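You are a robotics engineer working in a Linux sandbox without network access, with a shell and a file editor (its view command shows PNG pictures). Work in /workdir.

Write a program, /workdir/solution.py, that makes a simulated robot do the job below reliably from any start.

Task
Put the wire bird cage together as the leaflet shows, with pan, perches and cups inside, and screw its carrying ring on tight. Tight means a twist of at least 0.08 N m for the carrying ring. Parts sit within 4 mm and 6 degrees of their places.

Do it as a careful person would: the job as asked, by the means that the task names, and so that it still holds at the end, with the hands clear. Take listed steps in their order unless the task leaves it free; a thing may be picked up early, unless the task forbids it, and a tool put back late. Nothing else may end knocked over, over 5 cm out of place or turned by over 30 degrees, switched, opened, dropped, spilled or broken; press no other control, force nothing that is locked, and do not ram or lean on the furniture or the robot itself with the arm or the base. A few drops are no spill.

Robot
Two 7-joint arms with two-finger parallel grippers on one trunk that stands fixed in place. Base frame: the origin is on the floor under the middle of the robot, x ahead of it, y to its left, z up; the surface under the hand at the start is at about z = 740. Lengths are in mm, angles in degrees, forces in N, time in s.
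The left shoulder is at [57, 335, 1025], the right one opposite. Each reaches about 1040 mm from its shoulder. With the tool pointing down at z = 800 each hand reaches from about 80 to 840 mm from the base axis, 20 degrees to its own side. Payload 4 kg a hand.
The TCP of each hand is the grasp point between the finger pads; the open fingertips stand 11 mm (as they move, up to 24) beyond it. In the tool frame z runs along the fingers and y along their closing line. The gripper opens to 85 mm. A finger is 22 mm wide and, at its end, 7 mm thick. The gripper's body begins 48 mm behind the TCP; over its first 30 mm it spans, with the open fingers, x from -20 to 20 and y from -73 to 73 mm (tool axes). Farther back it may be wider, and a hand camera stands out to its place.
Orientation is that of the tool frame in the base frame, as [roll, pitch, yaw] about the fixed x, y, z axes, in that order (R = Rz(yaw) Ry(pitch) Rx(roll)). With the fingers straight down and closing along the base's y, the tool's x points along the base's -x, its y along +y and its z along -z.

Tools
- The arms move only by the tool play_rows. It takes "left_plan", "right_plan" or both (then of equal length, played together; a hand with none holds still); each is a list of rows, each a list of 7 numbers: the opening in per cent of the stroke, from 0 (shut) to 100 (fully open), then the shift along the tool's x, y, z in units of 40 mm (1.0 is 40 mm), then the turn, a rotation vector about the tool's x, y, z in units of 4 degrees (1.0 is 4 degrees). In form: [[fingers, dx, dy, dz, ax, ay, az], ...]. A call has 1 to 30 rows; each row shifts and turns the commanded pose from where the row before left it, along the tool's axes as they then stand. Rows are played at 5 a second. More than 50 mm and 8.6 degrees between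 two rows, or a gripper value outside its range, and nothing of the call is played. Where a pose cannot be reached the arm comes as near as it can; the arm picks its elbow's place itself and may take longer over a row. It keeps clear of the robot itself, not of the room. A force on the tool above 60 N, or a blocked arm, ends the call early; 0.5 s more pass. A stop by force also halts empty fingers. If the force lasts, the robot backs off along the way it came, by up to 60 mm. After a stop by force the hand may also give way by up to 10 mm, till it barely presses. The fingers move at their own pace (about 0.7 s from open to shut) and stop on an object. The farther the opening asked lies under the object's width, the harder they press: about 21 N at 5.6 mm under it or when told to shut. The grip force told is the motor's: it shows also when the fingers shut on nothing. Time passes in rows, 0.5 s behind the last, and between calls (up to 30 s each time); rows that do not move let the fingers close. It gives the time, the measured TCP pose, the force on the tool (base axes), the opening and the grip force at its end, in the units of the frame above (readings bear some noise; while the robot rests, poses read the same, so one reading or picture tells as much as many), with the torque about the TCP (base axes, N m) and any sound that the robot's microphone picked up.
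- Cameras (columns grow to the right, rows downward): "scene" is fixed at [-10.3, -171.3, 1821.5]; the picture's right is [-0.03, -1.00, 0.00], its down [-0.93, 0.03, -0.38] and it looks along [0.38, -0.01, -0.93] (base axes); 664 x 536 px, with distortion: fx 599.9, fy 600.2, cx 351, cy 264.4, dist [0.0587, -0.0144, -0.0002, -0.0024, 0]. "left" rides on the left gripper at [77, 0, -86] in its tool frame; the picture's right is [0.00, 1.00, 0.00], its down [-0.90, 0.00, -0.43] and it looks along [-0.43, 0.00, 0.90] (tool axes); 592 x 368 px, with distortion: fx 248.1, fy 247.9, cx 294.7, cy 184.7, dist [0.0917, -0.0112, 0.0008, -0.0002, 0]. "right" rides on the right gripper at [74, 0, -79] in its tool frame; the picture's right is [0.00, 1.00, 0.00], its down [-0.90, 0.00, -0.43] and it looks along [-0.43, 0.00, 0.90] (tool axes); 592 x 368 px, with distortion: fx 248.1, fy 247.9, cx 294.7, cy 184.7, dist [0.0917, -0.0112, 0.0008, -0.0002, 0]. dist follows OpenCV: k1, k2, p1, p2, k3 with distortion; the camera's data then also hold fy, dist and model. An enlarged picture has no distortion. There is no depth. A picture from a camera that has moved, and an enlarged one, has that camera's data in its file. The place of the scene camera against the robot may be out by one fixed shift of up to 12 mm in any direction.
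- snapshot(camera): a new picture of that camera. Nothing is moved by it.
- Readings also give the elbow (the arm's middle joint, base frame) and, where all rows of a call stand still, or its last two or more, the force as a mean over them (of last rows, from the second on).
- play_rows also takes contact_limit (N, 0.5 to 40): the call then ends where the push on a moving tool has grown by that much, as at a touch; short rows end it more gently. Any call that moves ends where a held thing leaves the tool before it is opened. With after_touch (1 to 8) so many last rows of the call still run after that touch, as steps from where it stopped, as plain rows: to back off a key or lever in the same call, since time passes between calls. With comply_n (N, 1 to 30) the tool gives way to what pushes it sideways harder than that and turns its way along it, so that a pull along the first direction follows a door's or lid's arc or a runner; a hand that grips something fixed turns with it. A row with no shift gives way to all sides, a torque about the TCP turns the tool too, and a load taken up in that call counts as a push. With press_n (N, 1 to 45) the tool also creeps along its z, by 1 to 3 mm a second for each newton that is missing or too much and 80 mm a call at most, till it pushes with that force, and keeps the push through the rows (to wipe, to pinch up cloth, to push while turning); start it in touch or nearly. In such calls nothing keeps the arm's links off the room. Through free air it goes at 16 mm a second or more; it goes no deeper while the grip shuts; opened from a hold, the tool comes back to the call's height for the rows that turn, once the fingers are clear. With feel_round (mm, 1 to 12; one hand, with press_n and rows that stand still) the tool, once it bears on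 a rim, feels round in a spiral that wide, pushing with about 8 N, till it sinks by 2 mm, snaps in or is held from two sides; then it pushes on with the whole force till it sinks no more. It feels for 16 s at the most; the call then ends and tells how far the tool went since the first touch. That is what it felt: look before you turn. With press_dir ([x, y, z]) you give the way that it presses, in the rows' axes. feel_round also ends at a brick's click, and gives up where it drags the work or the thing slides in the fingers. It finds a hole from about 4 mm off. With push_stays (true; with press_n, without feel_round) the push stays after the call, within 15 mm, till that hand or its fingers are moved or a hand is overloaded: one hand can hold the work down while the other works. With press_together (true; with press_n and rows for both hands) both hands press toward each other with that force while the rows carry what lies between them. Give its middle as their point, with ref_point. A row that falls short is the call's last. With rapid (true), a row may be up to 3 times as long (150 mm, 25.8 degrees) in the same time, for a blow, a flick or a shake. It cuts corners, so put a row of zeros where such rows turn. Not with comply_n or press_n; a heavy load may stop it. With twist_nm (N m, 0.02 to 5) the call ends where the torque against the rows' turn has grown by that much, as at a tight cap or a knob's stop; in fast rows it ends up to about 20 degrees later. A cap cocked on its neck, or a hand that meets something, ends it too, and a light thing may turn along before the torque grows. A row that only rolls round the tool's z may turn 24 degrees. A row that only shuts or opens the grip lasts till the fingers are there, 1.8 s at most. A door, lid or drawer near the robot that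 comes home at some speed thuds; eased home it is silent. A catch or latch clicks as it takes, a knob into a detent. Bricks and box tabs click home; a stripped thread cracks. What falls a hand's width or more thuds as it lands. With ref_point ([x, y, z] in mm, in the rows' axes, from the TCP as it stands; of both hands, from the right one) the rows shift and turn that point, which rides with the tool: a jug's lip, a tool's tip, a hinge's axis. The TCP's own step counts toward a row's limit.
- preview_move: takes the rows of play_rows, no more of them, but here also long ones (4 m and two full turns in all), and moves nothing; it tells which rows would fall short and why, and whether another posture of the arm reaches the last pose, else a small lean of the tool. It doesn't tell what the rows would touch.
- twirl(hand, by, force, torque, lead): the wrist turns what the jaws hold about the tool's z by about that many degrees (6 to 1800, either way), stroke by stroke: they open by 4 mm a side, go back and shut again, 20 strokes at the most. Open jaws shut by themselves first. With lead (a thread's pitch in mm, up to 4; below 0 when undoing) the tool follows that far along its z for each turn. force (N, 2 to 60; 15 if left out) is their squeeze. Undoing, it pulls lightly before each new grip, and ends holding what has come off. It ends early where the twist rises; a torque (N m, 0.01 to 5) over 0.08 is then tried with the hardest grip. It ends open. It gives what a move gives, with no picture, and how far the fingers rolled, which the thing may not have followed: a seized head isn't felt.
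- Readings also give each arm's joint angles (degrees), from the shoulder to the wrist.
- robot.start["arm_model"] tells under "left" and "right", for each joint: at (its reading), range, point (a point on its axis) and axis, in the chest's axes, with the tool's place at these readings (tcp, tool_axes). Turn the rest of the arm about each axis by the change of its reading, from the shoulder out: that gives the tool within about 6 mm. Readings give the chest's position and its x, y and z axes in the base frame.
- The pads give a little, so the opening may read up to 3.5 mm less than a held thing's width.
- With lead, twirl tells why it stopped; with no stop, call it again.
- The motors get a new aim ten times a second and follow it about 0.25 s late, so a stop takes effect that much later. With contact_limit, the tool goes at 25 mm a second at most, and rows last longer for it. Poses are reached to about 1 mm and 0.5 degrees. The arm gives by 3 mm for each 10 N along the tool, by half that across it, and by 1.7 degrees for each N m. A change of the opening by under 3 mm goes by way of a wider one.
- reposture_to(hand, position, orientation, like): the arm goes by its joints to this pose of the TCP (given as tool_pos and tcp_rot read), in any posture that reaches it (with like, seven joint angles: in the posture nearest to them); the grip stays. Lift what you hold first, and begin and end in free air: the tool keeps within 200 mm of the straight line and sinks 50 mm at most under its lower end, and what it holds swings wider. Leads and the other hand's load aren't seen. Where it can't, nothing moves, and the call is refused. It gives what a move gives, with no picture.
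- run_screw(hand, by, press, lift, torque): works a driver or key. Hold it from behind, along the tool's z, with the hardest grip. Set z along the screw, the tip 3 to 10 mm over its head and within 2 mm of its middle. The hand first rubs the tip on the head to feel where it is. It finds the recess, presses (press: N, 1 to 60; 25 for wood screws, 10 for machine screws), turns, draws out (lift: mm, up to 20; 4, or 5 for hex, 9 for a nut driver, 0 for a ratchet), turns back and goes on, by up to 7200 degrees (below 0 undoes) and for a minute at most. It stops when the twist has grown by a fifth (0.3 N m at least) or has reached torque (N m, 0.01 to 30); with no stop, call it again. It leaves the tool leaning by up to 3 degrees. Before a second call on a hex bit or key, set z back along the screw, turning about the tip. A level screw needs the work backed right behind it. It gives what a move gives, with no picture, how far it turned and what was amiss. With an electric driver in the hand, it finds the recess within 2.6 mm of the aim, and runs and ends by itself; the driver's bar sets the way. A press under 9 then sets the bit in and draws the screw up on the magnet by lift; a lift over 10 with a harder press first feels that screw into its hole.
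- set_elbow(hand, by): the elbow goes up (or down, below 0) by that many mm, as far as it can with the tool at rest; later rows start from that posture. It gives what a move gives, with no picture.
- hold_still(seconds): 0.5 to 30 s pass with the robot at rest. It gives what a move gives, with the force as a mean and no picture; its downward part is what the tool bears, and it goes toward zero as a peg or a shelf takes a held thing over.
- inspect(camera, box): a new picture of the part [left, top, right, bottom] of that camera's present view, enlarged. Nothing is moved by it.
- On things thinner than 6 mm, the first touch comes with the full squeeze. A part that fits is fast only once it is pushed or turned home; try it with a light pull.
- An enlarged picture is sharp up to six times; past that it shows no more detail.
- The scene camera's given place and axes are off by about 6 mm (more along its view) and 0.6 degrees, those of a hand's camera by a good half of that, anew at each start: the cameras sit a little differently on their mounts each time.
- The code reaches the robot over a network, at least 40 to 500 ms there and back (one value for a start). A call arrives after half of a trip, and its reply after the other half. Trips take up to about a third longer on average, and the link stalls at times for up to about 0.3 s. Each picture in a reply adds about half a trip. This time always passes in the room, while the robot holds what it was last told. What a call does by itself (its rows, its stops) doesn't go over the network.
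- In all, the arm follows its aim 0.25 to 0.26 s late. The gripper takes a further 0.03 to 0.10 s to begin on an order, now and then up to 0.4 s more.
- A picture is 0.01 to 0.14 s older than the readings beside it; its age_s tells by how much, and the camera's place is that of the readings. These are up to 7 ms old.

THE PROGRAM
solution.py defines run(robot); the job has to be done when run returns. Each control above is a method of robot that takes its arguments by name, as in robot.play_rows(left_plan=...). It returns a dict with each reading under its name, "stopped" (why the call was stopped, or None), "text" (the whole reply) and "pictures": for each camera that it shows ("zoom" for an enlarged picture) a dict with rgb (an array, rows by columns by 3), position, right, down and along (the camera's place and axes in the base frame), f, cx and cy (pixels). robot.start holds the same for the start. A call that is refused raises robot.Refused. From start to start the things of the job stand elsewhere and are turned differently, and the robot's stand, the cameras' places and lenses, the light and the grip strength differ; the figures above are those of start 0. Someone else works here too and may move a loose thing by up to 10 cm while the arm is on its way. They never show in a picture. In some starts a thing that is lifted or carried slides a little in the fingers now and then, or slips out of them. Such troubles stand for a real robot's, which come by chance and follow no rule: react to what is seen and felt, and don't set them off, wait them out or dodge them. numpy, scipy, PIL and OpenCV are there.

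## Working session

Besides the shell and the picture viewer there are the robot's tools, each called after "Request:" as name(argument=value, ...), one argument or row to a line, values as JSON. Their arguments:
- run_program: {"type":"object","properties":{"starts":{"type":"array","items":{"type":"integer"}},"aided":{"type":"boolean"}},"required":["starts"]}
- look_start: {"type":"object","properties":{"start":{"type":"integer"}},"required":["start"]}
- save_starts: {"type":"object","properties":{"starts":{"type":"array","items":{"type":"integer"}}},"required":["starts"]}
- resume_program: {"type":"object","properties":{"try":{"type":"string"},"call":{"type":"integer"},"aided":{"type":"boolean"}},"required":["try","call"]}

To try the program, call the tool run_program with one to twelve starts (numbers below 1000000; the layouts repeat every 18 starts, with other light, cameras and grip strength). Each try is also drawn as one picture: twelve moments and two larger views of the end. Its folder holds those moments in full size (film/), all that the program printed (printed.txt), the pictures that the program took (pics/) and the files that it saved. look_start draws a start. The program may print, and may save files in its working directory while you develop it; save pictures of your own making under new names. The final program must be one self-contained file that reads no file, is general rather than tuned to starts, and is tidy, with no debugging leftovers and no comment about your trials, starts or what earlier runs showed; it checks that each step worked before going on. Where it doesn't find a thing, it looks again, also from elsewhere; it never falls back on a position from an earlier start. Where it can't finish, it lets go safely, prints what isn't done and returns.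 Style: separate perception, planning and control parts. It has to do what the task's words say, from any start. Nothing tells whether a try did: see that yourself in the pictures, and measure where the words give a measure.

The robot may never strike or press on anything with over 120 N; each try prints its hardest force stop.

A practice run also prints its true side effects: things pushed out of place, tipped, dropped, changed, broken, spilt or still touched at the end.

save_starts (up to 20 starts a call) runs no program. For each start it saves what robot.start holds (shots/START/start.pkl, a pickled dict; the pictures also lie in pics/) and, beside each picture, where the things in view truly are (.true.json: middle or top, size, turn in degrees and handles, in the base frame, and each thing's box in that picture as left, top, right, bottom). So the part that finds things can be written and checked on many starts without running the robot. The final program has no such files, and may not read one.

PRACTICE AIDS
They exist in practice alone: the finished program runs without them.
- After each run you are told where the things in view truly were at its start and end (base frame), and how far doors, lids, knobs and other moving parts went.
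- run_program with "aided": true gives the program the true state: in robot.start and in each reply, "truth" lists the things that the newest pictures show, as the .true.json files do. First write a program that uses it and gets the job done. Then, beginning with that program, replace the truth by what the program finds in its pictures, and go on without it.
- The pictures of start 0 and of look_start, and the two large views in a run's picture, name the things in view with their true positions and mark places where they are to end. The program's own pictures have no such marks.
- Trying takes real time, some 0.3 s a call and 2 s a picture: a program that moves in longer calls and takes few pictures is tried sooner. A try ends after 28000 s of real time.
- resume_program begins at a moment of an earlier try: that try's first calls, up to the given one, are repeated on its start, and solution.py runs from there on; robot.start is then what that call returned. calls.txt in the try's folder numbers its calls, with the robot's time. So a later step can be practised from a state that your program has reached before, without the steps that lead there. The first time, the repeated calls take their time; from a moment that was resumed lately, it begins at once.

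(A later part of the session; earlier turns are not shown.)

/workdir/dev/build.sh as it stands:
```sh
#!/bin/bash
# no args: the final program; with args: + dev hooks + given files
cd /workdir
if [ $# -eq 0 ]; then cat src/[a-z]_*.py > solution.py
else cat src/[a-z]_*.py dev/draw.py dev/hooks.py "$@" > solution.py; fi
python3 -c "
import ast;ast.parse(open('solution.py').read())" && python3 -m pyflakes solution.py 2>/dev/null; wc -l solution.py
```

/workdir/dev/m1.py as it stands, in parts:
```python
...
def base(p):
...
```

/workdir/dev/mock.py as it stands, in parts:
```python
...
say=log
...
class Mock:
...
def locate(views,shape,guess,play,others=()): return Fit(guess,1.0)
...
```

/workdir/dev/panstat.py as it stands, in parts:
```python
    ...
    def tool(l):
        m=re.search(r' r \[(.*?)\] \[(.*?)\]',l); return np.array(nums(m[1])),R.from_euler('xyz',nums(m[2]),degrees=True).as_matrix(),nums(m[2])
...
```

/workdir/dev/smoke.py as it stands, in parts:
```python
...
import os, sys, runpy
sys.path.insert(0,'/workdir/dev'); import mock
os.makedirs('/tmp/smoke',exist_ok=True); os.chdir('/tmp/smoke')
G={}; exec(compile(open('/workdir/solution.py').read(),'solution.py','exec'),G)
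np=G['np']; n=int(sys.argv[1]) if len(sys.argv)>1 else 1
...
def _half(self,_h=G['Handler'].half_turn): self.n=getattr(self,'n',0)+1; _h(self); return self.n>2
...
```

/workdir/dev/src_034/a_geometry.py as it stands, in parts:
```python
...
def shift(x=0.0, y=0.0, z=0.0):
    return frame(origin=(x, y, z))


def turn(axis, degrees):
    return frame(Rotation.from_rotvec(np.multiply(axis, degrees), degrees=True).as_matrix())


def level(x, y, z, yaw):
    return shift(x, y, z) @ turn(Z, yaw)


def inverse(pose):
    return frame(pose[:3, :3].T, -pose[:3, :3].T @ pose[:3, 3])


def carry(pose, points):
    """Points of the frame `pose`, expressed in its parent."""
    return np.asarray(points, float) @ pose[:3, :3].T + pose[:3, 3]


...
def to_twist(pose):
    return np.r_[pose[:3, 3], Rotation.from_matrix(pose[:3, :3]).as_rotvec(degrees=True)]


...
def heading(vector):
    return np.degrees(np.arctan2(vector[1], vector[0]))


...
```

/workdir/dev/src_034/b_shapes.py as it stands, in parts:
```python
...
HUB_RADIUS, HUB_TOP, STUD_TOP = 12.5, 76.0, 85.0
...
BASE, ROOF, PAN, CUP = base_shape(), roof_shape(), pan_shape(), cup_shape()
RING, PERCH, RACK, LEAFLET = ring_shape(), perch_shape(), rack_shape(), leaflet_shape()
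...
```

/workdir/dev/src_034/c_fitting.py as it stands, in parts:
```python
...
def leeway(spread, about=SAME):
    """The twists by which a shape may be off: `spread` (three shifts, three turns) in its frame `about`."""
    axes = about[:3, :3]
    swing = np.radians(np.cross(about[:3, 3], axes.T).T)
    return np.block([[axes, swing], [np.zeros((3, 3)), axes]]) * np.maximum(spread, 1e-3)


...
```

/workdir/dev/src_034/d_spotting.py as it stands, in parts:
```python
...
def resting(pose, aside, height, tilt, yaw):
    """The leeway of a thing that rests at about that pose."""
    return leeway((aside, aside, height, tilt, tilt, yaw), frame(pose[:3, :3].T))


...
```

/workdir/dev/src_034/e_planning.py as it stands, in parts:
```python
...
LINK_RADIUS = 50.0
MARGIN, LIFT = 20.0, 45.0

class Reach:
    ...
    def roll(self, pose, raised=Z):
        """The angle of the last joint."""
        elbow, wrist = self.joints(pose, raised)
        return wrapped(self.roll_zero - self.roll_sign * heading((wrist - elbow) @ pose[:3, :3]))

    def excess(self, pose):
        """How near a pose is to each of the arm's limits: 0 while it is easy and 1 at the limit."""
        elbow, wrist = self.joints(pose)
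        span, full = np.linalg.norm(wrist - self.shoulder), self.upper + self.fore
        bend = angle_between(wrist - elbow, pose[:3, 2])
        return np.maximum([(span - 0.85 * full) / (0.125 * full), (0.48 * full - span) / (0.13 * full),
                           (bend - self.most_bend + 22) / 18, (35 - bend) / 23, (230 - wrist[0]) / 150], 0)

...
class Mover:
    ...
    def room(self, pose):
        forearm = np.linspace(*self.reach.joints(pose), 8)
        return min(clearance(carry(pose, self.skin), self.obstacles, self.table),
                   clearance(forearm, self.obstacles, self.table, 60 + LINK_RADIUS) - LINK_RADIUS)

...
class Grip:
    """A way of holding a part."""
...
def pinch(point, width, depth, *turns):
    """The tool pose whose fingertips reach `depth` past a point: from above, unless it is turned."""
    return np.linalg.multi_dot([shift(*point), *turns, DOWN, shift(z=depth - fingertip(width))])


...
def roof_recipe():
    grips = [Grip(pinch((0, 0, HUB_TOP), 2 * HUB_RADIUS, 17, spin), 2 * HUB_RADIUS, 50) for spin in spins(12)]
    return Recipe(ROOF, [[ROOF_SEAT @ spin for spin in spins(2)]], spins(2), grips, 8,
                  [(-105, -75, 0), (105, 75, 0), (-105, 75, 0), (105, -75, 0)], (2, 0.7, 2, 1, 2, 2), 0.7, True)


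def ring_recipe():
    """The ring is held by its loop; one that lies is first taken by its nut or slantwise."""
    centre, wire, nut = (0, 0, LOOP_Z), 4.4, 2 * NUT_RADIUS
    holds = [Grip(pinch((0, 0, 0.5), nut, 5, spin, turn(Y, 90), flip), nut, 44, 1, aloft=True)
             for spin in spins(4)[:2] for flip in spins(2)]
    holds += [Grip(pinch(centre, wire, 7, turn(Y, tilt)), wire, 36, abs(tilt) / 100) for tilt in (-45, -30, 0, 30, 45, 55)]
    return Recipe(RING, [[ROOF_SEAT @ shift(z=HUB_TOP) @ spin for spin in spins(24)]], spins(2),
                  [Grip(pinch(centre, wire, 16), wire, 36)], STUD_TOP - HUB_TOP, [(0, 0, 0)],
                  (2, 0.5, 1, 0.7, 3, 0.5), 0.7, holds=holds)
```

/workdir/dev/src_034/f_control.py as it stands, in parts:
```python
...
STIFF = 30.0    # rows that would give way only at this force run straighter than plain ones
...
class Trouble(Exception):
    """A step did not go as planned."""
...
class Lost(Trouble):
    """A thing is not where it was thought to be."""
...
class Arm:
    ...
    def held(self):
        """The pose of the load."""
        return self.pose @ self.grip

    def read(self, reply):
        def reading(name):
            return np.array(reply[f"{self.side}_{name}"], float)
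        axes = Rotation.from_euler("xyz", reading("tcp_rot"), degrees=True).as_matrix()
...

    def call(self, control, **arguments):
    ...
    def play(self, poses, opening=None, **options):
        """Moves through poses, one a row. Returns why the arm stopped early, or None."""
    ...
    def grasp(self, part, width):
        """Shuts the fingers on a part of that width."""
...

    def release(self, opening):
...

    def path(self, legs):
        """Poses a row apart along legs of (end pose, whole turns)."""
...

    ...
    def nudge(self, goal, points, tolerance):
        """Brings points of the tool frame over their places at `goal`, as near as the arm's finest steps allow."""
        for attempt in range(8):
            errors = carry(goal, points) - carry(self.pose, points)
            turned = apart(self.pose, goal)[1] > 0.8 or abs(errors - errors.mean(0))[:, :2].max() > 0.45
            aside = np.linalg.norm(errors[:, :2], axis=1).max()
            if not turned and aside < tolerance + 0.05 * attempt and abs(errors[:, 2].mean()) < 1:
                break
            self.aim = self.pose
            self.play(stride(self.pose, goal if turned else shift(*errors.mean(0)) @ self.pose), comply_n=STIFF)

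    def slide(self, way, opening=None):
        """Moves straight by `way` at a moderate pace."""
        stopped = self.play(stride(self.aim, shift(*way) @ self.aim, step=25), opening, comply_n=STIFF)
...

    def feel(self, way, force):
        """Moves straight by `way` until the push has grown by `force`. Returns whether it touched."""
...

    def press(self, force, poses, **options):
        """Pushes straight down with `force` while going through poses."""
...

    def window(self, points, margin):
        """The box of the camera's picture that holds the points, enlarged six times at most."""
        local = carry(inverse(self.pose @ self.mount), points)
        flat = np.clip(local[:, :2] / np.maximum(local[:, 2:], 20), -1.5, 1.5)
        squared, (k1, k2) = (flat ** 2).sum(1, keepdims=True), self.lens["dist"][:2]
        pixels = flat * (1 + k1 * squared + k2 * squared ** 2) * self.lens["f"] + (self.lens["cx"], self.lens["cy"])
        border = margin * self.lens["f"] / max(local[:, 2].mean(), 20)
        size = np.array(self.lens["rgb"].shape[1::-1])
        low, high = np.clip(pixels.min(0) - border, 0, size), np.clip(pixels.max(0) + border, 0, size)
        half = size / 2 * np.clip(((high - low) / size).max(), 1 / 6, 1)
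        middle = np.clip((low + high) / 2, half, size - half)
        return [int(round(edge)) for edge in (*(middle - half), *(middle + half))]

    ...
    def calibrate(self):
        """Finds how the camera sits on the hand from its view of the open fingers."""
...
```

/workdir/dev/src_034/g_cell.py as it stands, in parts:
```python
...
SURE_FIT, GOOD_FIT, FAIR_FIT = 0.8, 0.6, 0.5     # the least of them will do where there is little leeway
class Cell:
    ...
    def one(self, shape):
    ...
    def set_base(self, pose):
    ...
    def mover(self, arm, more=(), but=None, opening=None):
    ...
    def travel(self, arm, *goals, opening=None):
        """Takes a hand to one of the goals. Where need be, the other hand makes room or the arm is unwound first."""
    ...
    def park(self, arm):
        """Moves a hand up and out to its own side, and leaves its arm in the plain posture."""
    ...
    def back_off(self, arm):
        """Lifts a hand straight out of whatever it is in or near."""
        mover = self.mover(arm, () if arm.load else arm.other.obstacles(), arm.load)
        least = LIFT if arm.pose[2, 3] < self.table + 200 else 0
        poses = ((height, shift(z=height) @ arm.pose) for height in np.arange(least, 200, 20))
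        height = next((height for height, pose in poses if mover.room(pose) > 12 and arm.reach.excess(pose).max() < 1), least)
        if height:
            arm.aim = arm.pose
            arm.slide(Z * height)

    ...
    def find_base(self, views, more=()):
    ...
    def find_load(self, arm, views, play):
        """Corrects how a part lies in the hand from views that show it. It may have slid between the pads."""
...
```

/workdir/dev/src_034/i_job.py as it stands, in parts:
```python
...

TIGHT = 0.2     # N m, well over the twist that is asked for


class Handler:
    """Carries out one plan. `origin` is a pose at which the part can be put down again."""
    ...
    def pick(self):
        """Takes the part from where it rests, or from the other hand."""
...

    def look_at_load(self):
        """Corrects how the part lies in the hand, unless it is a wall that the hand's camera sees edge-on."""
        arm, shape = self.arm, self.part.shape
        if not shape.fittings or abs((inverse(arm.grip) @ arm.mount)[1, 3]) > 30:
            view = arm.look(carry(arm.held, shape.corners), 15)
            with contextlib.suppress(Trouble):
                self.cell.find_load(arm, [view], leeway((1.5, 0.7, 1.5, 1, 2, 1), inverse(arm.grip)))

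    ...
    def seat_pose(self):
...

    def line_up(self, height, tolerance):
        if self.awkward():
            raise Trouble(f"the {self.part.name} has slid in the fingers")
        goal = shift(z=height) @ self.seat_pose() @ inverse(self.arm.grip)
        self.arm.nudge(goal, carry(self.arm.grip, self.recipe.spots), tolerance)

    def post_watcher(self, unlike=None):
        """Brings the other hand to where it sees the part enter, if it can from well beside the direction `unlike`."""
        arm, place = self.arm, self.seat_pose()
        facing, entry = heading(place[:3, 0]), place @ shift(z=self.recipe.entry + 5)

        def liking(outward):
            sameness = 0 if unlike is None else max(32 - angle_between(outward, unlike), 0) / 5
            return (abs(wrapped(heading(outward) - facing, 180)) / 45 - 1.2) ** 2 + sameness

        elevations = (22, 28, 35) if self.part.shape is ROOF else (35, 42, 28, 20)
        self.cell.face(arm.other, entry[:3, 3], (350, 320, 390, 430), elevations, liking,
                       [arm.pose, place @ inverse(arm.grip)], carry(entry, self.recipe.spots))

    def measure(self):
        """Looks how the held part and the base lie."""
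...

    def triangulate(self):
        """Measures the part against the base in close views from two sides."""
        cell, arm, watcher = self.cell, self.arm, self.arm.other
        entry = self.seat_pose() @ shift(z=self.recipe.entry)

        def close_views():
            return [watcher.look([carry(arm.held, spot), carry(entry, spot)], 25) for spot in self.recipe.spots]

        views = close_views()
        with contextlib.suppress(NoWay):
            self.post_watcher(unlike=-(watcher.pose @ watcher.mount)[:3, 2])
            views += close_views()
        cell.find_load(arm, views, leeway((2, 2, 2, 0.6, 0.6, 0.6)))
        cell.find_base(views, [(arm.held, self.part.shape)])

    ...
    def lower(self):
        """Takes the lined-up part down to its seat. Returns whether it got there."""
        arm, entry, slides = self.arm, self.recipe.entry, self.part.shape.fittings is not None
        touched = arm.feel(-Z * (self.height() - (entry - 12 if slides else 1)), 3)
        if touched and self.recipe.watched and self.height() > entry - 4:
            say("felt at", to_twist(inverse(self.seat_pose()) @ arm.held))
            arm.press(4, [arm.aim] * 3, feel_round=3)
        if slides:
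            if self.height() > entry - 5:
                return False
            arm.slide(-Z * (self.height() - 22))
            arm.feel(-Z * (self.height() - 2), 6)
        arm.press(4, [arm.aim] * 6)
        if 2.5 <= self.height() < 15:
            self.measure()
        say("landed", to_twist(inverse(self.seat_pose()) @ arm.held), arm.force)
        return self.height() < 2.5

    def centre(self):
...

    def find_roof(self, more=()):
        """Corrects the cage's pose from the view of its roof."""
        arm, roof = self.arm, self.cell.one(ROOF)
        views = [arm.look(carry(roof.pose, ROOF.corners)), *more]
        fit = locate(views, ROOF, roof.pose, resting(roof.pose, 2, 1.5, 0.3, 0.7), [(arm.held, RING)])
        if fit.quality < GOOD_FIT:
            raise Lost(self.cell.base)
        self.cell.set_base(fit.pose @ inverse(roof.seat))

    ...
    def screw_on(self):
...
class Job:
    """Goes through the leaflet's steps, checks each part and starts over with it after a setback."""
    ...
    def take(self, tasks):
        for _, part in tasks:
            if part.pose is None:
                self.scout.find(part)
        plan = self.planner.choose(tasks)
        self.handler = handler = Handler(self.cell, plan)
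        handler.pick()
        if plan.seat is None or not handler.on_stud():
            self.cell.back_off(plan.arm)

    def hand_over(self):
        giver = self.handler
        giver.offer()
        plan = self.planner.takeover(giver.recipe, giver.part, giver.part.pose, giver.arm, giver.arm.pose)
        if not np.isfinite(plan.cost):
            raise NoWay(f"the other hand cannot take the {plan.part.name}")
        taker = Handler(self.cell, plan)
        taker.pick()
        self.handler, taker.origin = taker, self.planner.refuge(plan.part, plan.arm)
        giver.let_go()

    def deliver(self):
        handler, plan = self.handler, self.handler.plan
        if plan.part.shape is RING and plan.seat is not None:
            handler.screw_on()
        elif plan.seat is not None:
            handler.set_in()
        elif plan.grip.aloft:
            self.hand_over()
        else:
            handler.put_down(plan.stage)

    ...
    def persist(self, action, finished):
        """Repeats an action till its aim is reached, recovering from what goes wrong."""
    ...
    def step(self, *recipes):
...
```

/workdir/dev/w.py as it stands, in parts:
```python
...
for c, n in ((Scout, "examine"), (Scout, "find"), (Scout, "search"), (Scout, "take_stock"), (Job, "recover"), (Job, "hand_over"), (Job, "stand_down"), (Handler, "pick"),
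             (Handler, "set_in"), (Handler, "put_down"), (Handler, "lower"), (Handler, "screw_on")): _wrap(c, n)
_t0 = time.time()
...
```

```bash
cd /workdir; sed -n 220,297p src/b_shapes.py; cat src/d_spotting.py
```

```text
    """A rod along z, with its origin in the middle."""
    return Shape(circle(5, shift(z=-67)) + circle(5, shift(z=67)), profile=[(5, -67), (5, 67)])


RACK_SLOTS = (-115.0, -40.0, 55.4, 125.5)
RACK_MIDDLE = -35.0
RACK_PERCHES = (72.0, 115.0)
LYING = turn(X, 90)
RACK_PLACES = [*(shift(RACK_MIDDLE, y, BOARD_TOP) @ turn(X, -5) for y in RACK_SLOTS),
               *(shift(x, -80, 24) @ LYING for x in RACK_PERCHES)]


def rack_shape():
    """The board with a pair of rails for each wall and two cradles for each perch."""
    board = centred(140, 165, (0, BOARD_TOP))
    rails = [box((RACK_MIDDLE - 55, RACK_MIDDLE + 55), (y + 2.45 * side, y + 11 * side), (BOARD_TOP, 31))
             for y in RACK_SLOTS for side in (-1, 1)]
    cradles = [box((x - 10, x + 10), (y - 5, y + 5), (BOARD_TOP, 26)) for x in RACK_PERCHES for y in (-35, -125)]
    return Shape([line for solid in [board] + rails for line in lid(solid)], [board] + rails,
                 bulk=[board] + rails + cradles)


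def leaflet_shape():
    """A sheet that leans back on its stand, with the lines between its pictures."""
    half, sheet = 210.0, shift(0, -96.5, 2) @ turn(X, 63.1)
    strokes = [[(-half, 191), (-half, 0), (half, 0), (half, 191)], [(-half, 101), (half, 101)],
               [(-half, 191), (half, 191)], [(0, 0), (0, 191)], *([(x, 101), (x, 191)] for x in (-99.5, 99.5))]
    lines = [line for stroke in strokes for line in chain(list(carry(sheet, [(x, y, 0) for x, y in stroke])))]
    steps = carry(sheet, np.outer(np.linspace(0, 295, 7), Y))
    return Shape(lines, bulk=[box((-half, half), (y, 96), (0, z)) for y, z in zip(steps[:, 1], steps[1:, 2])])


BASE, ROOF, PAN, CUP = base_shape(), roof_shape(), pan_shape(), cup_shape()
RING, PERCH, RACK, LEAFLET = ring_shape(), perch_shape(), rack_shape(), leaflet_shape()
LONG_WALL = wall_shape(95.85, hook_wires())
RINGED_WALL = wall_shape(65.85, holder_wires())
DOOR_WALL = wall_shape(65.85, door_wires())

FULL_GAP = 85.0


def fingertip(gap):
    """How far the fingertips stand beyond the TCP at an opening."""
    return np.sqrt(57.5 ** 2 - (gap / 2 - 5.7) ** 2) - 33.1


def pads_shape():
    """The edges of the open finger pads that the hand's own camera sees, in the tool frame."""
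    tip, root, lines = 8.7, -28.7, []
    for side in (-1, 1):
        face, seam, back = side * 42.55, side * 44.03, side * 49.07
        lines += [(8, face, tip, -8, face, tip, 0), (-10.92, face, tip - 3, -10.92, face, root + 4, 0)]
        lines += [(10.92, y, tip - 5, 10.92, y, root + 2, 0) for y in (seam, back)]
        lines += [(10.92, seam, z, 10.92, back, z, 0) for z in (tip - 3.43, root)]
    return Shape(lines)


PADS = pads_shape()


@lru_cache(maxsize=None)
def hand_shape(gap):
    """The gripper, its camera and the wrist, in the tool frame."""
    half, tip = gap / 2, fingertip(gap)
    solids = [centred(40, 44, (-135, -80)), box((-58, -30), (-16, 16), (-135, -74)), centred(48, 48, (-355, -125))]
    knuckle, crank = np.array([half + 32, tip - 48]), np.array([max(half + 32, 65), -61 - 0.28 * gap])
    links = np.linspace(knuckle, crank, 4)
    for side in (-1, 1):
        solids += [box((-11, 11), (side * half, side * (half + 7)), (tip - 40, tip)),
                   box((-7, 7), (side * (half + 7), side * (half + 13)), (tip - 42, tip - 9)),
                   box((-19, 19), (side * half, side * (half + 18)), (tip - 58, tip - 40)),
                   box((-19, 19), (side * max(half - 22, 0), side * (half + 18)), (-98, tip - 56))]
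        solids += [box((-11, 11), (side * half, side * out), (-98, front + 2))
                   for out, front in zip(links[1:, 0], links[:-1, 1])]
    camera = [box((60, 102), (-15, 15), (-112, -72)), box((30, 92), (-47, 47), (-175, -108))]
    return Shape(boxes=solids, bulk=solids + camera)



# ----------------------------------------------------------------------------
# Perception: spotting a shape anywhere on the table
# ----------------------------------------------------------------------------

BEARINGS, STRETCHES = 8, 8
SIGHTLINES = unit([way for way in itertools.product(range(-2, 3), repeat=3) if max(map(abs, way)) == 2])
SMALL = 50.0    # things within this radius show as round spots
FLAT = 15.0     # things may lie on what is lower than this


@lru_cache(maxsize=None)
def sketch(shape, sightline, count=72):
    """Columns of `count` points of a shape's outline and then of their directions, as seen along a sightline."""
    eye = shape.middle + 450 * SIGHTLINES[sightline]
    points, tangents, _ = shape.outline(eye, (shape.high - shape.low).max() / 100, roughly=True)
    keep = np.flatnonzero(abs(tangents @ SIGHTLINES[sightline]) < 0.95)
    keep = keep[np.linspace(0, len(keep) - 1, count).astype(int)]
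    return np.vstack([points[keep], tangents[keep]]).T.astype(np.float32)


class EdgeMap:
    """The edges of a view by direction, without those of the hands and of the `known` (pose, shape) pairs."""

    def __init__(self, view, known, table):
        self.view, self.scale, self.levels = view, view.focal / (1.1 * (view.eye[2] - table)), {}
        across, down = (cv2.Sobel(view.smooth, -1, *order, scale=1 / 8) for order in ((1, 0), (0, 1)))
        doubled = ((across + 1j * down) ** 2).sum(-1)
        slope = np.sqrt(abs(doubled))
        strength = slope ** 2 / (slope ** 2 + (3 + 0.05 * cv2.blur(view.smooth.mean(-1), (25, 25))) ** 2)
        self.open = np.zeros(strength.shape, np.uint8)
        self.open[2:-2, 2:-2] = 1
        solids = [(pose, solid) for pose, shape in view.screens for solid in shape.boxes]
        solids += [(pose, solid) for pose, shape in known for solid in shape.bulk
                   if solid[1, 2] > FLAT or lean(pose) > 20]
        for pose, (low, high) in solids:
            pixels, depth = view.project(carry(pose, list(itertools.product(*zip(low - 2, high + 2)))))
            if depth.min() > 5:
                cv2.fillConvexPoly(self.open, cv2.convexHull(pixels.astype(np.int32)), 0)
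        self.planes = [self.open * strength * np.maximum(-np.cos(np.angle(doubled) - 2 * np.pi * k / BEARINGS), 0) ** 2
                       for k in range(BEARINGS)]

    def level(self, tolerance):
        """How much more than by chance there is an edge within `tolerance` mm of each pixel."""
        if tolerance not in self.levels:
            size, wide = 2 * round(tolerance * self.scale) + 1, (round((8 * tolerance + 20) * self.scale),) * 2
            share = cv2.blur(self.open.astype(np.float32), wide) + 1e-3
            near = (self.open * cv2.blur(cv2.dilate(plane.astype(np.float32), np.ones((size, size))), (3, 3))
                    for plane in self.planes)
            self.levels[tolerance] = np.array([self.open * (plane - cv2.blur(plane, wide) / share) for plane in near])
        return self.levels[tolerance]

    def roundness(self, points):
        """For each point, how well edges of all directions gather about it, and whether it is in view."""
        pixels, _ = self.view.project(points)
        column, row = np.clip(pixels + 0.5, 0, self.view.size - 1).astype(int).T
        return np.array([np.sort(self.level(16)[:, row, column], axis=0)[:3].mean(0), self.open[row, column]])

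    def tally(self, shape, poses, tolerance):
        """For each pose and stretch of the shape's outline, its support and the share of it that is in view."""
        view, result = self.view, np.zeros((2, len(poses), STRETCHES), np.float32)
        middles = poses[:, :3, :3] @ shape.middle + poses[:, :3, 3]
        pixels, depth = view.project(middles)
        border = 0.7 * shape.radius * self.scale
        inside = np.flatnonzero(np.all((pixels > -border) & (pixels < view.size + border), axis=1) & (depth > 100))
        outward = np.einsum("ni,nij->nj", view.eye - middles[inside], poses[inside, :3, :3])
        sightlines = (outward @ SIGHTLINES.T).argmax(1)
        for sightline in np.unique(sightlines):
            rows = inside[sightlines == sightline]
            relative = (inverse(view.pose) @ poses[rows]).astype(np.float32)
            points, tangents = np.split(relative[:, :3, :3] @ sketch(shape, sightline), 2, axis=2)
            points = points + relative[:, :3, 3:]
            flat = points[:, :2] / np.maximum(points[:, 2:], 1)
            run = tangents[:, :2] - flat * tangents[:, 2:]
            bearing = np.rint(np.arctan2(run[:, 1], run[:, 0]) * (BEARINGS / np.pi)).astype(int) % BEARINGS
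            column, row = (np.clip(flat[:, k] * view.focal + float(view.centre[k] + 0.5), 0, view.size[k] - 1)
                           .astype(int) for k in (0, 1))
            for total, values in zip(result, (self.level(tolerance)[bearing, row, column], self.open[row, column])):
                total[rows] = values.reshape(len(rows), STRETCHES, -1).mean(2)
        return result


def wall_rests(shape):
    """Flat on its back, or propped up by its fittings."""
    propped = np.degrees(np.arctan2(shape.high[1] - WIRE, shape.fittings.middle[2]))
    return [(LYING, 360), (turn(X, propped - 90), 360)]


# The ways in which a shape may be tipped on the table, each with the yaw after which it looks the same again.
RESTS = {BASE: [(SAME, 180)], ROOF: [(SAME, 180)], PAN: [(SAME, 180)], RACK: [(SAME, 360)],
         LEAFLET: [(turn(Z, -135), 90)], PERCH: [(LYING, 180)],
         CUP: [(SAME, 1), (turn(X, 65), 360), (LYING, 360)],
         RING: [(SAME, 180), (turn(X, 106), 360), (turn(Y, 79), 360)],
         **{wall: wall_rests(wall) for wall in (LONG_WALL, RINGED_WALL, DOOR_WALL)}}


def lowest(shape, pose):
    """The height of a shape's lowest point."""
    return min([*(carry(pose, shape.lines[:, :3])[:, 2] - shape.lines[:, 6]), *carry(pose, shape.boxes)[..., 2].flat])


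def resting(pose, aside, height, tilt, yaw):
    """The leeway of a thing that rests at about that pose."""
    return leeway((aside, aside, height, tilt, tilt, yaw), frame(pose[:3, :3].T))


def roughly(shape, pose):
    """The leeway of a thing whose place is known to a few mm."""
    tilt = 3 if lean(pose) > 20 else 2 if shape is ROOF or shape.fittings else 0.3
    return resting(pose, 3, 3, tilt, max(np.degrees(3 / shape.radius), 2))


def distinct(shape, poses, scores, spacing, count):
    """Indices of the best poses that put the shape's corners `spacing` apart."""
    order = np.argsort(-scores)[:200 * count]
    corners = poses[order, :3, :3] @ shape.corners.T + poses[order, :3, 3:]
    chosen, left = [], np.ones(len(order), bool)
    while left.any() and len(chosen) < count:
        best = left.argmax()
        chosen.append(order[best])
        left &= np.linalg.norm(corners - corners[best], axis=1).mean(1) > spacing
    return chosen


def spot(views, shape, area, heights, known, count=1):
    """The likeliest poses of a shape that rests within an area (two corners) and between two heights."""
    maps = [EdgeMap(view, known, heights[0]) for view in views]
    step, random = np.clip(shape.radius / 9, 7, 22), np.random.default_rng(0)
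    ways = np.array([turn(Z, yaw) @ shift(*-carry(tipped, shape.middle)[:2], -lowest(shape, tipped)) @ tipped
                     for tipped, period in RESTS[shape]
                     for yaw in np.arange(0, period, np.degrees(1.3 * step / shape.radius))], np.float32)

    def poses_of(tries):
        """From rows of x, y, z, more yaw and the number of a way of lying."""
        poses = ways[tries[:, 4].astype(int)]
        flat = (poses[:, 0] + 1j * poses[:, 1]) * np.exp(1j * tries[:, 3:4])
        poses[:, 0], poses[:, 1] = flat.real, flat.imag
        poses[:, :3, 3] += tries[:, :3]
        return poses

    def roundness(places):
        support, seen = sum(edges.roundness(places + 18 * Z) for edges in maps)
        return support / (seen + 0.5)

    def scores(tries, tolerance):
        poses = poses_of(tries)
        support, seen = sum(edges.tally(shape, poses, tolerance) for edges in maps)
        stretches = support / (seen + 1.0)
        merit = stretches.mean(1) - 0.6 * stretches.std(1)
        return merit + 0.3 * roundness(tries[:, :3]) if shape.radius < SMALL else merit

    grid = np.meshgrid(*(np.arange(*ends, step) for ends in np.transpose(area)), np.mean(heights))
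    places = np.stack(grid, -1).reshape(-1, 3)
    if shape.radius < SMALL:
        places = places[np.argsort(-roundness(places))[:600]]
    tries = np.array([(*place, 0, way) for place in places for way in range(len(ways))], np.float32)
    tries = tries[distinct(shape, poses_of(tries), scores(tries, 0.7 * step), 2 * step, 120)]
    for tolerance in step * np.repeat([0.45, 0.25, 0.12], 2):
        near = np.repeat(tries[:, None], 50, 1)
        near[:, 1:] += random.normal(size=near[:, 1:].shape) * tolerance * [1, 1, 1, 1 / shape.radius, 0]
        near[..., 2] = np.clip(near[..., 2], *heights)
        merit = scores(near.reshape(-1, 5), tolerance).reshape(len(tries), -1)
        tries = near[np.arange(len(near)), merit.argmax(1)]
        tries = tries[distinct(shape, poses_of(tries), merit.max(1), step, max(count, int(0.7 * len(tries))))]
    poses = poses_of(tries[:count]).astype(float)
    return [frame(Rotation.from_matrix(pose[:3, :3]).as_matrix(), pose[:3, 3]) for pose in poses]


def recognise(views, shape, guesses, others):
    """The best fit of a shape near any of the guesses. A wall is also tried a bar further on and the other way round."""
    def near(guess):
        fit = locate(views, shape, guess, roughly(shape, guess), others)
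        seen, whole = (1 + sum(map(len, traces)) for traces in (fit.traces, trace_all(views, shape, fit.pose)))
        fit.quality *= min(seen / whole / 0.85, 1)
        return fit

    fit = max(map(near, guesses), key=lambda fit: fit.quality)
    if shape.fittings:
        for way in (-BAR_PITCH, BAR_PITCH):
            while (further := near(fit.pose @ shift(way))).quality > fit.quality + 0.02:
                fit = further
        front, back = (locate(views, shape.fittings, fit.pose @ turn(Z, yaw), leeway([0.4] * 3 + [0.1] * 3), others)
                       for yaw in (0, 180))
        if back.quality > front.quality + 0.15:
            fit.pose = fit.pose @ turn(Z, 180)
        if max(front.quality, back.quality) < 0.4:
            fit.quality = 0
    return fit
```

```bash
cd /workdir; python3 - <<'PYEOF'
import sys; sys.path.insert(0,'/workdir/dev'); from p import sub
s=open('src/i_job.py').read()
a=s.index('    def find_roof(self, more=()):'); b=s.index('# ----------------------------------------------------------------------------\n# The job')
new='''
class RingHandler(Handler):
    """Screws the carrying ring onto the roof's stud. Once it has caught the thread, lifting it would lift the roof."""

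    def on_stud(self):
        offset = (inverse(self.cell.one(ROOF).pose @ shift(z=HUB_TOP)) @ self.arm.held)[:3, 3]
        return np.hypot(*offset[:2]) < 6 and abs(offset[2]) < self.recipe.entry + 5

    def lift(self):
        if not self.on_stud():
            super().lift()

    def find_roof(self, views):
        """Corrects the cage's pose from views of its roof."""
        roof = self.cell.one(ROOF)
        fit = locate(views, ROOF, roof.pose, resting(roof.pose, 2, 2, 0.2, 0.5), [(self.arm.held, RING)])
        if fit.quality < FAIR_FIT:
            raise Lost(self.cell.base)
        self.cell.set_base(fit.pose @ inverse(roof.seat))

    def over_stud(self):
        """Lines the ring up over the stud, turned so that the wrist has a half turn in hand."""
        cell, arm = self.cell, self.arm
        self.plan.seat = min(self.recipe.places[0], key=lambda seat: max(
            abs(arm.reach.roll(cell.base.pose @ seat @ turn(Z, -angle) @ inverse(arm.grip))) for angle in (0, 90, 180)))
        cell.travel(arm, shift(z=28) @ self.seat_pose() @ inverse(arm.grip))
        self.post_watcher()
        cell.find_base([arm.other.look(carry(cell.base.pose, BASE.corners))])
        views = self.close_views()
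        cell.find_load(arm, views, leeway(self.recipe.slack, inverse(arm.grip)))
        self.find_roof(views)
        cell.park(arm.other)
        self.line_up(15, self.recipe.play)

    def start_thread(self):
        """Gives the ring its first half turn on the stud and tries it with a light pull."""
        arm = self.arm
        weight = arm.weigh()
        arm.feel(-Z * 14, 3)
        arm.press(5, [arm.aim] * 4)
        say("on stud", to_twist(inverse(self.seat_pose()) @ arm.held))
        if self.height() > self.recipe.entry - 0.5 or self.setbacks:
            arm.press(4, [arm.aim] * 3, feel_round=2)
        self.half_turn()
        arm.slide(Z * 5)
        pull = arm.weigh() - weight
        say("pull", weight, pull)
        if pull < ROOF_WEIGHT / 2:
            raise Trouble("the carrying ring does not catch the thread")
        arm.feel(-Z * 8, 3)
        self.grip_anew(arm.held[:2, 3])

    def turned(self, angles):
        """Tool poses that turn the ring inward by these angles."""
        return [self.arm.aim @ self.arm.grip @ turn(Z, -angle) @ inverse(self.arm.grip) for angle in angles]

    def half_turn(self):
        """Turns the ring on by half a turn, or till it is tight. Returns whether it is."""
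        arm, begun = self.arm, heading(self.arm.held[:3, 0])
        for _ in range(12):
            left = 180 - (begun - heading(arm.held[:3, 0]) + 20) % 360 + 20
            if arm.moment[2] >= TIGHT or (left < 8 and arm.moment[2] < TIGHT / 2):
                break
            if arm.moment[2] >= TIGHT / 2 or arm.press(5, self.turned(np.arange(left, 0, -8)[::-1]), twist_nm=0.15):
                arm.press(5, self.turned((1, 2, 2, 2)))
        say("stroke", round(self.height(), 2), arm.force, arm.moment, arm.gap)
        return arm.moment[2] >= TIGHT

    def grip_anew(self, axis):
        """Lets go of the ring, rolls the wrist back by half a turn and takes the ring again from straight above."""
        arm, ring, grip = self.arm, self.part, self.plan.grip
        ring.pose = level(*axis, arm.held[2, 3], heading(arm.held[:3, 0]) + 180)
        arm.release(50)
        arm.play(self.turned(np.linspace(0, -180, 24)[1:]))
        arm.nudge(ring.pose @ grip.pose, [(0, 0, 15)], 1)
        arm.grasp(ring, grip.width)

    def tighten(self):
        axis, start = self.arm.held[:2, 3], self.height()
        for strokes in range(24):
            if self.half_turn() and self.height() < self.recipe.entry / 2:
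                return
            if strokes > 5 and start - self.height() < 1:
                break
            self.grip_anew(axis)
        raise Trouble("the carrying ring does not run home")

    def set_in(self):
        arm, ring = self.arm, self.part
        if not self.on_stud():
            self.over_stud()
            self.start_thread()
        try:
            self.tighten()
        finally:
            if arm.load:
                ring.pose = arm.held
                arm.release(40)
        ring.seat = inverse(self.cell.base.pose) @ ring.pose
        arm.slide(Z * 70)


def handler_for(cell, plan):
    return (RingHandler if plan.part.shape is RING else Handler)(cell, plan)


'''
s=s[:a]+new+s[b:]
open('src/i_job.py','w').write(s)
sub('i_job','TIGHT = 0.2     # N m, well over the twist that is asked for\n','TIGHT = 0.2         # N m, well over the twist that is asked for\nROOF_WEIGHT = 1.3   # N\n')
sub('i_job','''    def look_at_load(self):''','''    def lift(self):
        self.cell.back_off(self.arm)

    def look_at_load(self):''')
sub('i_job','''        self.handler = handler = Handler(self.cell, plan)
        handler.pick()
        if plan.seat is None or not handler.on_stud():
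            self.cell.back_off(plan.arm)
''','''        self.handler = handler_for(self.cell, plan)
        self.handler.pick()
        self.handler.lift()
''')
sub('i_job','taker = Handler(self.cell, plan)','taker = handler_for(self.cell, plan)')
sub('i_job','''        if plan.part.shape is RING and plan.seat is not None:
            handler.screw_on()
        elif plan.seat is not None:
''','''        if plan.seat is not None:
''')
sub('i_job','''    def triangulate(self):
        """Measures the part against the base in close views from two sides."""
        cell, arm, watcher = self.cell, self.arm, self.arm.other
        entry = self.seat_pose() @ shift(z=self.recipe.entry)

        def close_views():
            return [watcher.look([carry(arm.held, spot), carry(entry, spot)], 25) for spot in self.recipe.spots]

        views = close_views()
        with contextlib.suppress(NoWay):
            self.post_watcher(unlike=-(watcher.pose @ watcher.mount)[:3, 2])
            views += close_views()
        cell.find_load''','''    def close_views(self):
        """The other hand's views of the part's spots over their places, from two sides if it gets there."""
        arm, watcher = self.arm, self.arm.other
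        entry = self.seat_pose() @ shift(z=self.recipe.entry)

        def look():
            return [watcher.look([carry(arm.held, spot), carry(entry, spot)], 25) for spot in self.recipe.spots]

        views = look()
        with contextlib.suppress(NoWay):
            self.post_watcher(unlike=-(watcher.pose @ watcher.mount)[:3, 2])
            views += look()
        return views

    def triangulate(self):
        """Measures the part against the base from close by."""
        cell, arm, views = self.cell, self.arm, self.close_views()
        cell.find_load''')
sub('i_job','elevations = (22, 28, 35) if self.part.shape is ROOF else','elevations = (22, 28, 35) if self.part.shape in (ROOF, RING) else')
sub('i_job','''    def line_up(self, height, tolerance):''','''    def astray(self):
        """Whether a spot of the held part lies well beside its place."""
        offsets = carry(self.arm.held, self.recipe.spots) - carry(self.seat_pose(), self.recipe.spots)
        return np.linalg.norm(offsets[:, :2], axis=1).max() > 3.5

    def line_up(self, height, tolerance):''')
sub('i_job','''            arm.press(4, [arm.aim] * 3, feel_round=3)
        if slides:
            if self.height() > entry - 5:
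''','''            arm.press(4, [arm.aim] * 3, feel_round=2)
            self.measure()
        if slides:
            if self.height() > entry - 5 or self.astray():
''')
sub('i_job','''        if 2.5 <= self.height() < 15:
            self.measure()''','''        if 2.5 <= self.height() < 15 or self.astray():
            self.measure()''')
sub('i_job','        return self.height() < 2.5\n','        return self.height() < 2.5 and not self.astray()\n')
sub('f_control','''        for attempt in range(8):
            errors''','''        unhindered = self.force
        for attempt in range(8):
            errors''')
sub('f_control','''shift(*errors.mean(0)) @ self.pose), comply_n=STIFF)
''','''shift(*errors.mean(0)) @ self.pose), comply_n=STIFF)
            if np.linalg.norm(self.force - unhindered) > 7:
                raise Trouble(f"the {self.side} hand has met something")
''')
sub('f_control','''    def window(self, points, margin):''','''    def weigh(self):
        """The downward pull on the tool."""
        self.call("hold_still", seconds=2)
        return -self.force[2]

    def window(self, points, margin):''')
sub('g_cell','''        poses = ((height, shift(z=height) @ arm.pose) for height in np.arange(least, 200, 20))
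        height = next((height for height, pose in poses if mover.room(pose) > 12 and arm.reach.excess(pose).max() < 1), least)
''','''        heights = [height for height in range(least, 200, 20) if arm.reach.excess(shift(z=height) @ arm.pose).max() < 1]
        height = max(heights, key=lambda height: min(mover.room(shift(z=height) @ arm.pose), MARGIN), default=least)
''')
sub('e_planning','MARGIN, LIFT = 20.0, 45.0','MARGIN, LIFT = 20, 45')
sub('e_planning','[Grip(pinch(centre, wire, 16), wire, 36)]','[Grip(pinch(centre, wire, 14.5), wire, 36)]')
sub('e_planning','(2, 0.5, 1, 0.7, 3, 0.5), 0.7, holds=holds)','(2, 1.5, 2, 0.7, 3, 0.5), 0.7, holds=holds)')
PYEOF
cat dev/smoke.py dev/mock.py dev/t3.py dev/all3.sh
```

```text
# runs the built solution.py against an ideal robot, in a scratch folder
import os, sys, runpy
sys.path.insert(0,'/workdir/dev'); import mock
os.makedirs('/tmp/smoke',exist_ok=True); os.chdir('/tmp/smoke')
G={}; exec(compile(open('/workdir/solution.py').read(),'solution.py','exec'),G)
np=G['np']; n=int(sys.argv[1]) if len(sys.argv)>1 else 1
fake=lambda views,shape,guess,play,others=(): G['Fit'](guess,1.0)
G['_locate' if '_locate' in G else 'locate']=fake
if 'overlay' in G: G['overlay']=lambda *a,**k: np.zeros((8,8,3),np.uint8)
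exec(open('/workdir/dev/xcommon.py').read(),G)
true=G['from_truth'](mock.truth(n))
def spot(views,shape,area,heights,known,count=1):
    c=[t.pose for t in true if t.shape is shape and not any(s is shape and np.linalg.norm(p[:3,3]-t.pose[:3,3])<20 for p,s in known)]
    return c[:1] or [G['level'](800,-150,740,-90)]
G['spot']=spot; G['trace_all']=lambda *a: []
Arm=G['Arm']; r=mock.Mock(n)
def _grasp(self,part,width,_g=Arm.grasp): r.width=width; _g(self,part,width)
Arm.grasp=_grasp
def _half(self,_h=G['Handler'].half_turn): self.n=getattr(self,'n',0)+1; _h(self); return self.n>2
G['Handler'].half_turn=_half
def _feel(self, way, force, _f=Arm.feel):
    if force==2.5: _f(self, way*28/40, force); return True
    return _f(self, way, force)
Arm.feel=_feel
r.d['time_s']=0
G['run'](r); print('smoke ended',r.calls,'calls',round(r.t),'s')
# ideal robot for testing the planning alone
from lib import *
import copy
SHAPE_NAMES={}; _count={'call':0}
VERB=False
def log(*a):
    if VERB: print(*a)
say=log
class Spy: pass
exec(open('/workdir/dev/xcommon.py').read())
def truth(s):
    seen={}
    for c in ['scene','right','left']:
        for t in json.load(open(f'/workdir/shots/{s}/pics/000_{c}.true.json'))['things']: seen[(t['name'],tuple(t['centre']))]=t
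    return list(seen.values())
class Mock:
    class Refused(Exception): pass
    def __init__(s,n):
        s.start=pickle.load(open(f'/workdir/shots/{n}/start.pkl','rb')); s.d={k:v for k,v in s.start.items() if k.startswith(('left','right'))}
        s.T={h:frame(Rotation.from_euler('xyz',s.d[h+'_tcp_rot'],degrees=True).as_matrix(),s.d[h+'_tool_pos']) for h in('left','right')}
        ch=frame(np.array(s.start['chest axes']).T,s.start['chest position']); s.R={h:Reach(s.start['arm_model'][h],ch) for h in s.T}
        s.width=0; s.t=0; s.calls=0; s.worst=0
    def play_rows(s,left_plan=None,right_plan=None,**k):
        h='left' if left_plan else 'right'; rows=left_plan or right_plan; s.calls+=1
        for r in rows:
            s.T[h]=s.T[h]@from_twist(np.array(r[1:])*[40,40,40,4,4,4]); s.t+=.2
            assert np.linalg.norm(r[1:4])*40<=50 and np.linalg.norm(r[4:])*4<=(8.6 if abs(r[4])+abs(r[5])>1e-6 else 24),r
        s.t+=.6
        if 'press_n' in k: s.T[h]=shift(z=-1)@s.T[h]
        s.d[h+'_tool_pos']=s.T[h][:3,3]; s.d[h+'_tcp_rot']=Rotation.from_matrix(s.T[h][:3,:3]).as_euler('xyz',degrees=True)
        s.d[h+'_elbow']=s.R[h].joints(s.T[h])[0];  s.d[h+"_joint angles"]=[0]*6+[s.R[h].roll(s.T[h])]; s.d[h+'_finger_gap']=rows[-1][0]*.85 if rows[-1][0]>0 else s.width
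        return dict(s.d,stopped=None,text='')
    def inspect(s,camera,box):
        s.t+=.3; s.calls+=1
        return dict(pictures={'zoom':dict(rgb=np.zeros((368,592,3),np.uint8),f=248,cx=296,cy=184)})
def locate(views,shape,guess,play,others=()): return Fit(guess,1.0)
def _prev(s,left_plan=None,right_plan=None):
    rows=left_plan or right_plan; assert 1<=len(rows)<=30; s.calls+=1; s.t+=.3
    return dict(text='every row is in reach',stopped=None)
Mock.preview_move=_prev
Mock.set_elbow=lambda s,hand,by: dict(s.d,stopped=None,text='')
def _rep(s,hand,position,orientation,like):
    s.T[hand]=frame(Rotation.from_euler('xyz',orientation,degrees=True).as_matrix(),position)
    return s.play_rows(**{hand+'_plan':[[s.d[hand+'_finger_gap']/.85,0,0,0,0,0,0]]})
Mock.reposture_to=_rep
import mock; from mock import *
import lib, traceback
lib.locate=locate; lib.say=lib.log=log
Arm.calibrate=lambda self: True
def _grasp(self, part, width, _g=Arm.grasp):
    self.robot.width=width; _g(self, part, width)
Arm.grasp=_grasp
def _feel(self, way, force, _f=Arm.feel):
    if force==2.5: _f(self, way*28/40, force); return True
    return _f(self, way, force)
Arm.feel=_feel
def _half(self, _h=Handler.half_turn):
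    self.n=getattr(self,'n',0)+1; _h(self); return self.n>2
Handler.half_turn=_half
def _take(self,tasks,_t=Job.take):
    t0=time.time(); _t(self,tasks); p=self.handler.plan
    out.append(f"{p.part.name.split()[0][:4]}:{p.arm.side[0]}{p.recipe.grips.index(p.grip) if p.grip in p.recipe.grips else 'H%d'%p.recipe.holds.index(p.grip)}/{p.cost:.1f}")
Job.take=_take
def _ho(self,_h=Job.hand_over):
    _h(self); p=self.handler.plan; out.append(f"->{p.arm.side[0]}{p.recipe.grips.index(p.grip) if p.grip in p.recipe.grips else -p.recipe.holds.index(p.grip)}/{p.cost:.1f}")
Job.hand_over=_ho
def _find(self,thing): thing.pose=thing.last; out.append('[find]')
Scout.find=_find
lib.print=lambda *a: out.append('['+' '.join(map(str,a))+']')
for n in map(int,sys.argv[1:]) if len(sys.argv)>1 else range(18):
    t0=time.time(); r=Mock(n); out=[]
    def _survey(self):
        seed(self.cell,truth(n)); self.surveyed=True
        for t in self.cell.things:
            if t.pose is None: t.pose={LEAFLET:level(800,-150,740,-90),RING:level(420,-720,740,30)}[t.shape]
    Scout.survey=_survey
    try: run(r)
    except Exception: traceback.print_exc()
    print(n,' '.join(out),f't={r.t:.0f} calls={r.calls} cpu={time.time()-t0:.0f}',flush=True)
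cd /workdir/dev; S=${1:-t3.py}
export OMP_NUM_THREADS=1 OPENBLAS_NUM_THREADS=1
(timeout 570 python3 $S 0 1 2 3 4 5 6 7 8 > /tmp/a.txt 2>&1 &  timeout 570 python3 $S 9 10 11 12 13 14 15 16 17 > /tmp/b.txt 2>&1; wait); cat /tmp/a.txt /tmp/b.txt
```

```bash
cd /workdir; python3 - <<'PYEOF'
import re
p='dev/smoke.py'; s=open(p).read()
s=s.replace("""def _half(self,_h=G['Handler'].half_turn): self.n=getattr(self,'n',0)+1; _h(self); return self.n>2
G['Handler'].half_turn=_half""","""def _half(self,_h=G['RingHandler'].half_turn): self.n=getattr(self,'n',0)+1; _h(self); return self.n>2
G['RingHandler'].half_turn=_half""")
open(p,'w').write(s)
p='dev/mock.py'; s=open(p).read()
s+="""def _still(s,seconds):
    s.nw=getattr(s,'nw',0)+1; s.t+=seconds
    return dict(s.d,stopped=None,text='',left_wrist_force=[0,0,-1.3*(s.nw%2==0)],right_wrist_force=[0,0,-1.3*(s.nw%2==0)])
Mock.hold_still=_still
"""
open(p,'w').write(s)
for f in ('t3','t6'):
    p=f'dev/{f}.py'; s=open(p).read()
    s=s.replace('_h=Handler.half_turn','_h=RingHandler.half_turn').replace('\nHandler.half_turn=','\nRingHandler.half_turn=')
    open(p,'w').write(s)
p='dev/w.py'; s=open(p).read()
s=s.replace('(Handler, "screw_on")','(RingHandler, "set_in")')
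open(p,'w').write(s)
PYEOF
cat > dev/x_ring.py <<'PYEOF'
def _assemble(self):
    cell = self.cell
    for arm in cell.arms: arm.calibrate()
    self.persist(self.scout.survey, lambda: self.scout.surveyed)
    self.step(roof_recipe())
    self.step(ring_recipe())
Job.assemble = _assemble
PYEOF
dev/build.sh dev/w.py dev/x_ring.py; python3 dev/smoke.py 7; bash dev/all3.sh t3.py | cut -c1-260
```

```text
2308 solution.py
Setback: the carrying ring lies where no hand can take it to its place.
Setback: the carrying ring lies where no hand can take it to its place.
Setback: the carrying ring lies where no hand can take it to its place.
Setback: the carrying ring lies where no hand can take it to its place.
Setback: the carrying ring lies where no hand can take it to its place.
Setback: the carrying ring lies where no hand can take it to its place.
Setback: the carrying ring lies where no hand can take it to its place.
Setback: the carrying ring lies where no hand can take it to its place.
Setback: the carrying ring lies where no hand can take it to its place.
Setback: the carrying ring lies where no hand can take it to its place.
Giving up because the carrying ring lies where no hand can take it to its place. Not fitted: door wall, ringed wall, long wall, long wall, perch, perch, pan, cup, cup, carrying ring.
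smoke ended 205 calls 213 s
0 pan:r0/1.2 long:l5/0.6 long:r1/0.9 door:r0/0.4 ring:r4/1.2 perc:r0/1.5 perc:r0/1.5 cup:r0/1.5 cup:rH3/2.7 cup:r0/0.1 roof:r7/0.1 carr:r0/0.1 t=483 calls=312 cpu=35
1 pan:r1/1.1 long:l2/0.8 long:l7/2.0 door:r1/0.6 ring:l3/1.6 perc:r0/1.5 perc:r0/1.5 cup:r0/0.1 cup:r0/0.2 roof:r7/0.1 carr:r0/0.2 t=452 calls=297 cpu=27
/workdir/src/f_control.py:90: UserWarning: Gimbal lock detected. Setting third angle to zero since it is not possible to uniquely determine all angles.
  stopped = self.call("play_rows", **{f"{self.side}_plan": rows[:30]}, **options)["stopped"]
2 pan:r0/1.2 long:l4/0.4 long:l1/0.9 door:l0/0.4 ring:lH8/3.5 ->r4/0.9 perc:r0/1.4 perc:r0/1.4 cup:r0/0.0 cup:l0/0.4 roof:r0/0.1 carr:r0/0.4 t=445 calls=305 cpu=29
3 pan:r1/1.2 long:l0/0.4 long:r1/2.7 door:r0/0.6 ring:l5/0.7 perc:r0/1.5 perc:r0/1.5 cup:r0/0.2 cup:r0/0.2 roof:r1/0.2 carr:rH5/1.2 carr:r0/0.5 t=468 calls=312 cpu=25
4 pan:r0/1.4 long:l2/0.9 long:r1/3.8 ring:r1/0.7 door:r0/1.2 perc:r0/1.5 perc:r0/1.5 cup:r0/0.2 cup:rH3/1.6 cup:r0/0.0 roof:r3/0.1 carr:r0/0.1 t=473 calls=309 cpu=31
5 pan:r0/1.1 long:l1/0.6 long:l6/1.0 ring:l4/0.6 door:l3/2.0 perc:r0/1.6 perc:r0/2.5 cup:r0/0.1 cup:r0/0.7 roof:r9/0.3 carr:r0/0.5 t=409 calls=288 cpu=22
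6 pan:r1/1.4 long:l4/0.4 long:l2/1.1 door:l0/0.5 ring:r4/1.3 perc:r0/1.4 perc:l0/2.7 cup:r0/0.2 cup:r0/0.5 roof:r0/0.3 carr:r0/0.2 t=439 calls=297 cpu=25
7 pan:r1/1.4 long:l4/0.4 long:r1/2.6 door:r0/0.6 ring:l5/0.8 perc:r0/1.5 perc:l0/1.5 cup:r0/0.3 cup:r0/0.3 roof:r7/0.2 carr:rH8/2.1 carr:r0/0.2 t=478 calls=318 cpu=28
8 pan:r1/1.2 long:l1/0.7 long:l6/1.4 door:r0/0.6 ring:l5/0.6 perc:r0/1.5 perc:r0/2.7 cup:rH3/1.9 cup:r0/0.0 cup:rH4/2.1 cup:r0/0.0 roof:r4/0.1 carr:r0/0.1 t=491 calls=327 cpu=39
9 pan:r0/1.0 long:l6/0.8 long:r1/2.1 ring:r1/0.8 door:r4/1.0 perc:r0/1.4 perc:r0/1.4 cup:r0/0.0 cup:rH5/3.8 cup:r0/0.1 roof:r7/0.1 carr:r0/0.0 t=484 calls=312 cpu=42
10 pan:r0/1.2 long:l5/0.6 long:l1/0.9 ring:l4/0.5 door:r4/1.0 perc:r0/1.5 perc:l0/1.6 cup:r0/0.0 cup:r0/0.2 roof:r0/0.1 carr:r0/0.1 t=410 calls=290 cpu=23
11 pan:r1/1.0 long:l0/0.7 long:lH2/1.2 ->r4/0.5 door:r1/0.8 ring:l5/0.9 perc:r0/1.5 perc:r0/1.5 cup:r0/0.0 cup:r0/0.4 roof:r1/0.2 carr:rH3/3.3 ->l-6/1.0 carr:r0/0.1 t=516 calls=336 cpu=44
12 pan:r1/1.1 long:l0/0.4 long:l5/1.1 ring:l4/0.6 door:r1/0.8 perc:r0/1.5 perc:r0/1.6 cup:r0/0.1 cup:r0/0.2 roof:r0/0.1 carr:r0/0.1 t=418 calls=289 cpu=25
13 pan:r1/1.9 long:l0/0.5 long:r1/2.2 door:r0/0.6 ring:l5/0.7 perc:r0/1.5 perc:l0/1.5 cup:r0/0.9 cup:rH1/2.2 cup:r0/0.3 roof:r8/0.2 carr:r0/0.9 t=472 calls=316 cpu=30
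14 pan:r0/1.2 long:l0/0.6 long:r1/1.4 ring:l4/0.5 door:r0/0.6 perc:r0/1.6 perc:l0/2.1 cup:r0/0.1 cup:r0/0.4 roof:r8/0.1 carr:r0/0.2 t=471 calls=302 cpu=24
15 pan:r0/1.7 long:l4/0.4 long:l1/0.8 door:l1/0.6 ring:l6/1.3 perc:r0/1.4 perc:r0/1.6 cup:r0/0.1 cup:l0/0.3 roof:r2/0.2 carr:r0/0.1 t=432 calls=296 cpu=24
16 pan:r1/2.3 long:l5/0.6 long:r1/1.0 door:r0/0.4 ring:r4/1.2 perc:r0/1.5 perc:r0/1.5 cup:r0/0.1 cup:rH5/4.3 cup:r0/0.4 roof:r1/0.1 carr:r0/0.1 t=479 calls=312 cpu=26
17 pan:r0/0.9 long:l6/0.8 long:l3/3.3 door:r4/0.8 ring:l2/0.8 perc:r0/1.4 perc:r0/1.6 cup:r0/0.2 cup:r0/0.4 roof:r1/0.1 carr:r0/0.1 t=462 calls=295 cpu=24
```

```bash
cd /workdir; python3 dev/smoke.py 1
```

```text
smoke ended 122 calls 171 s
```

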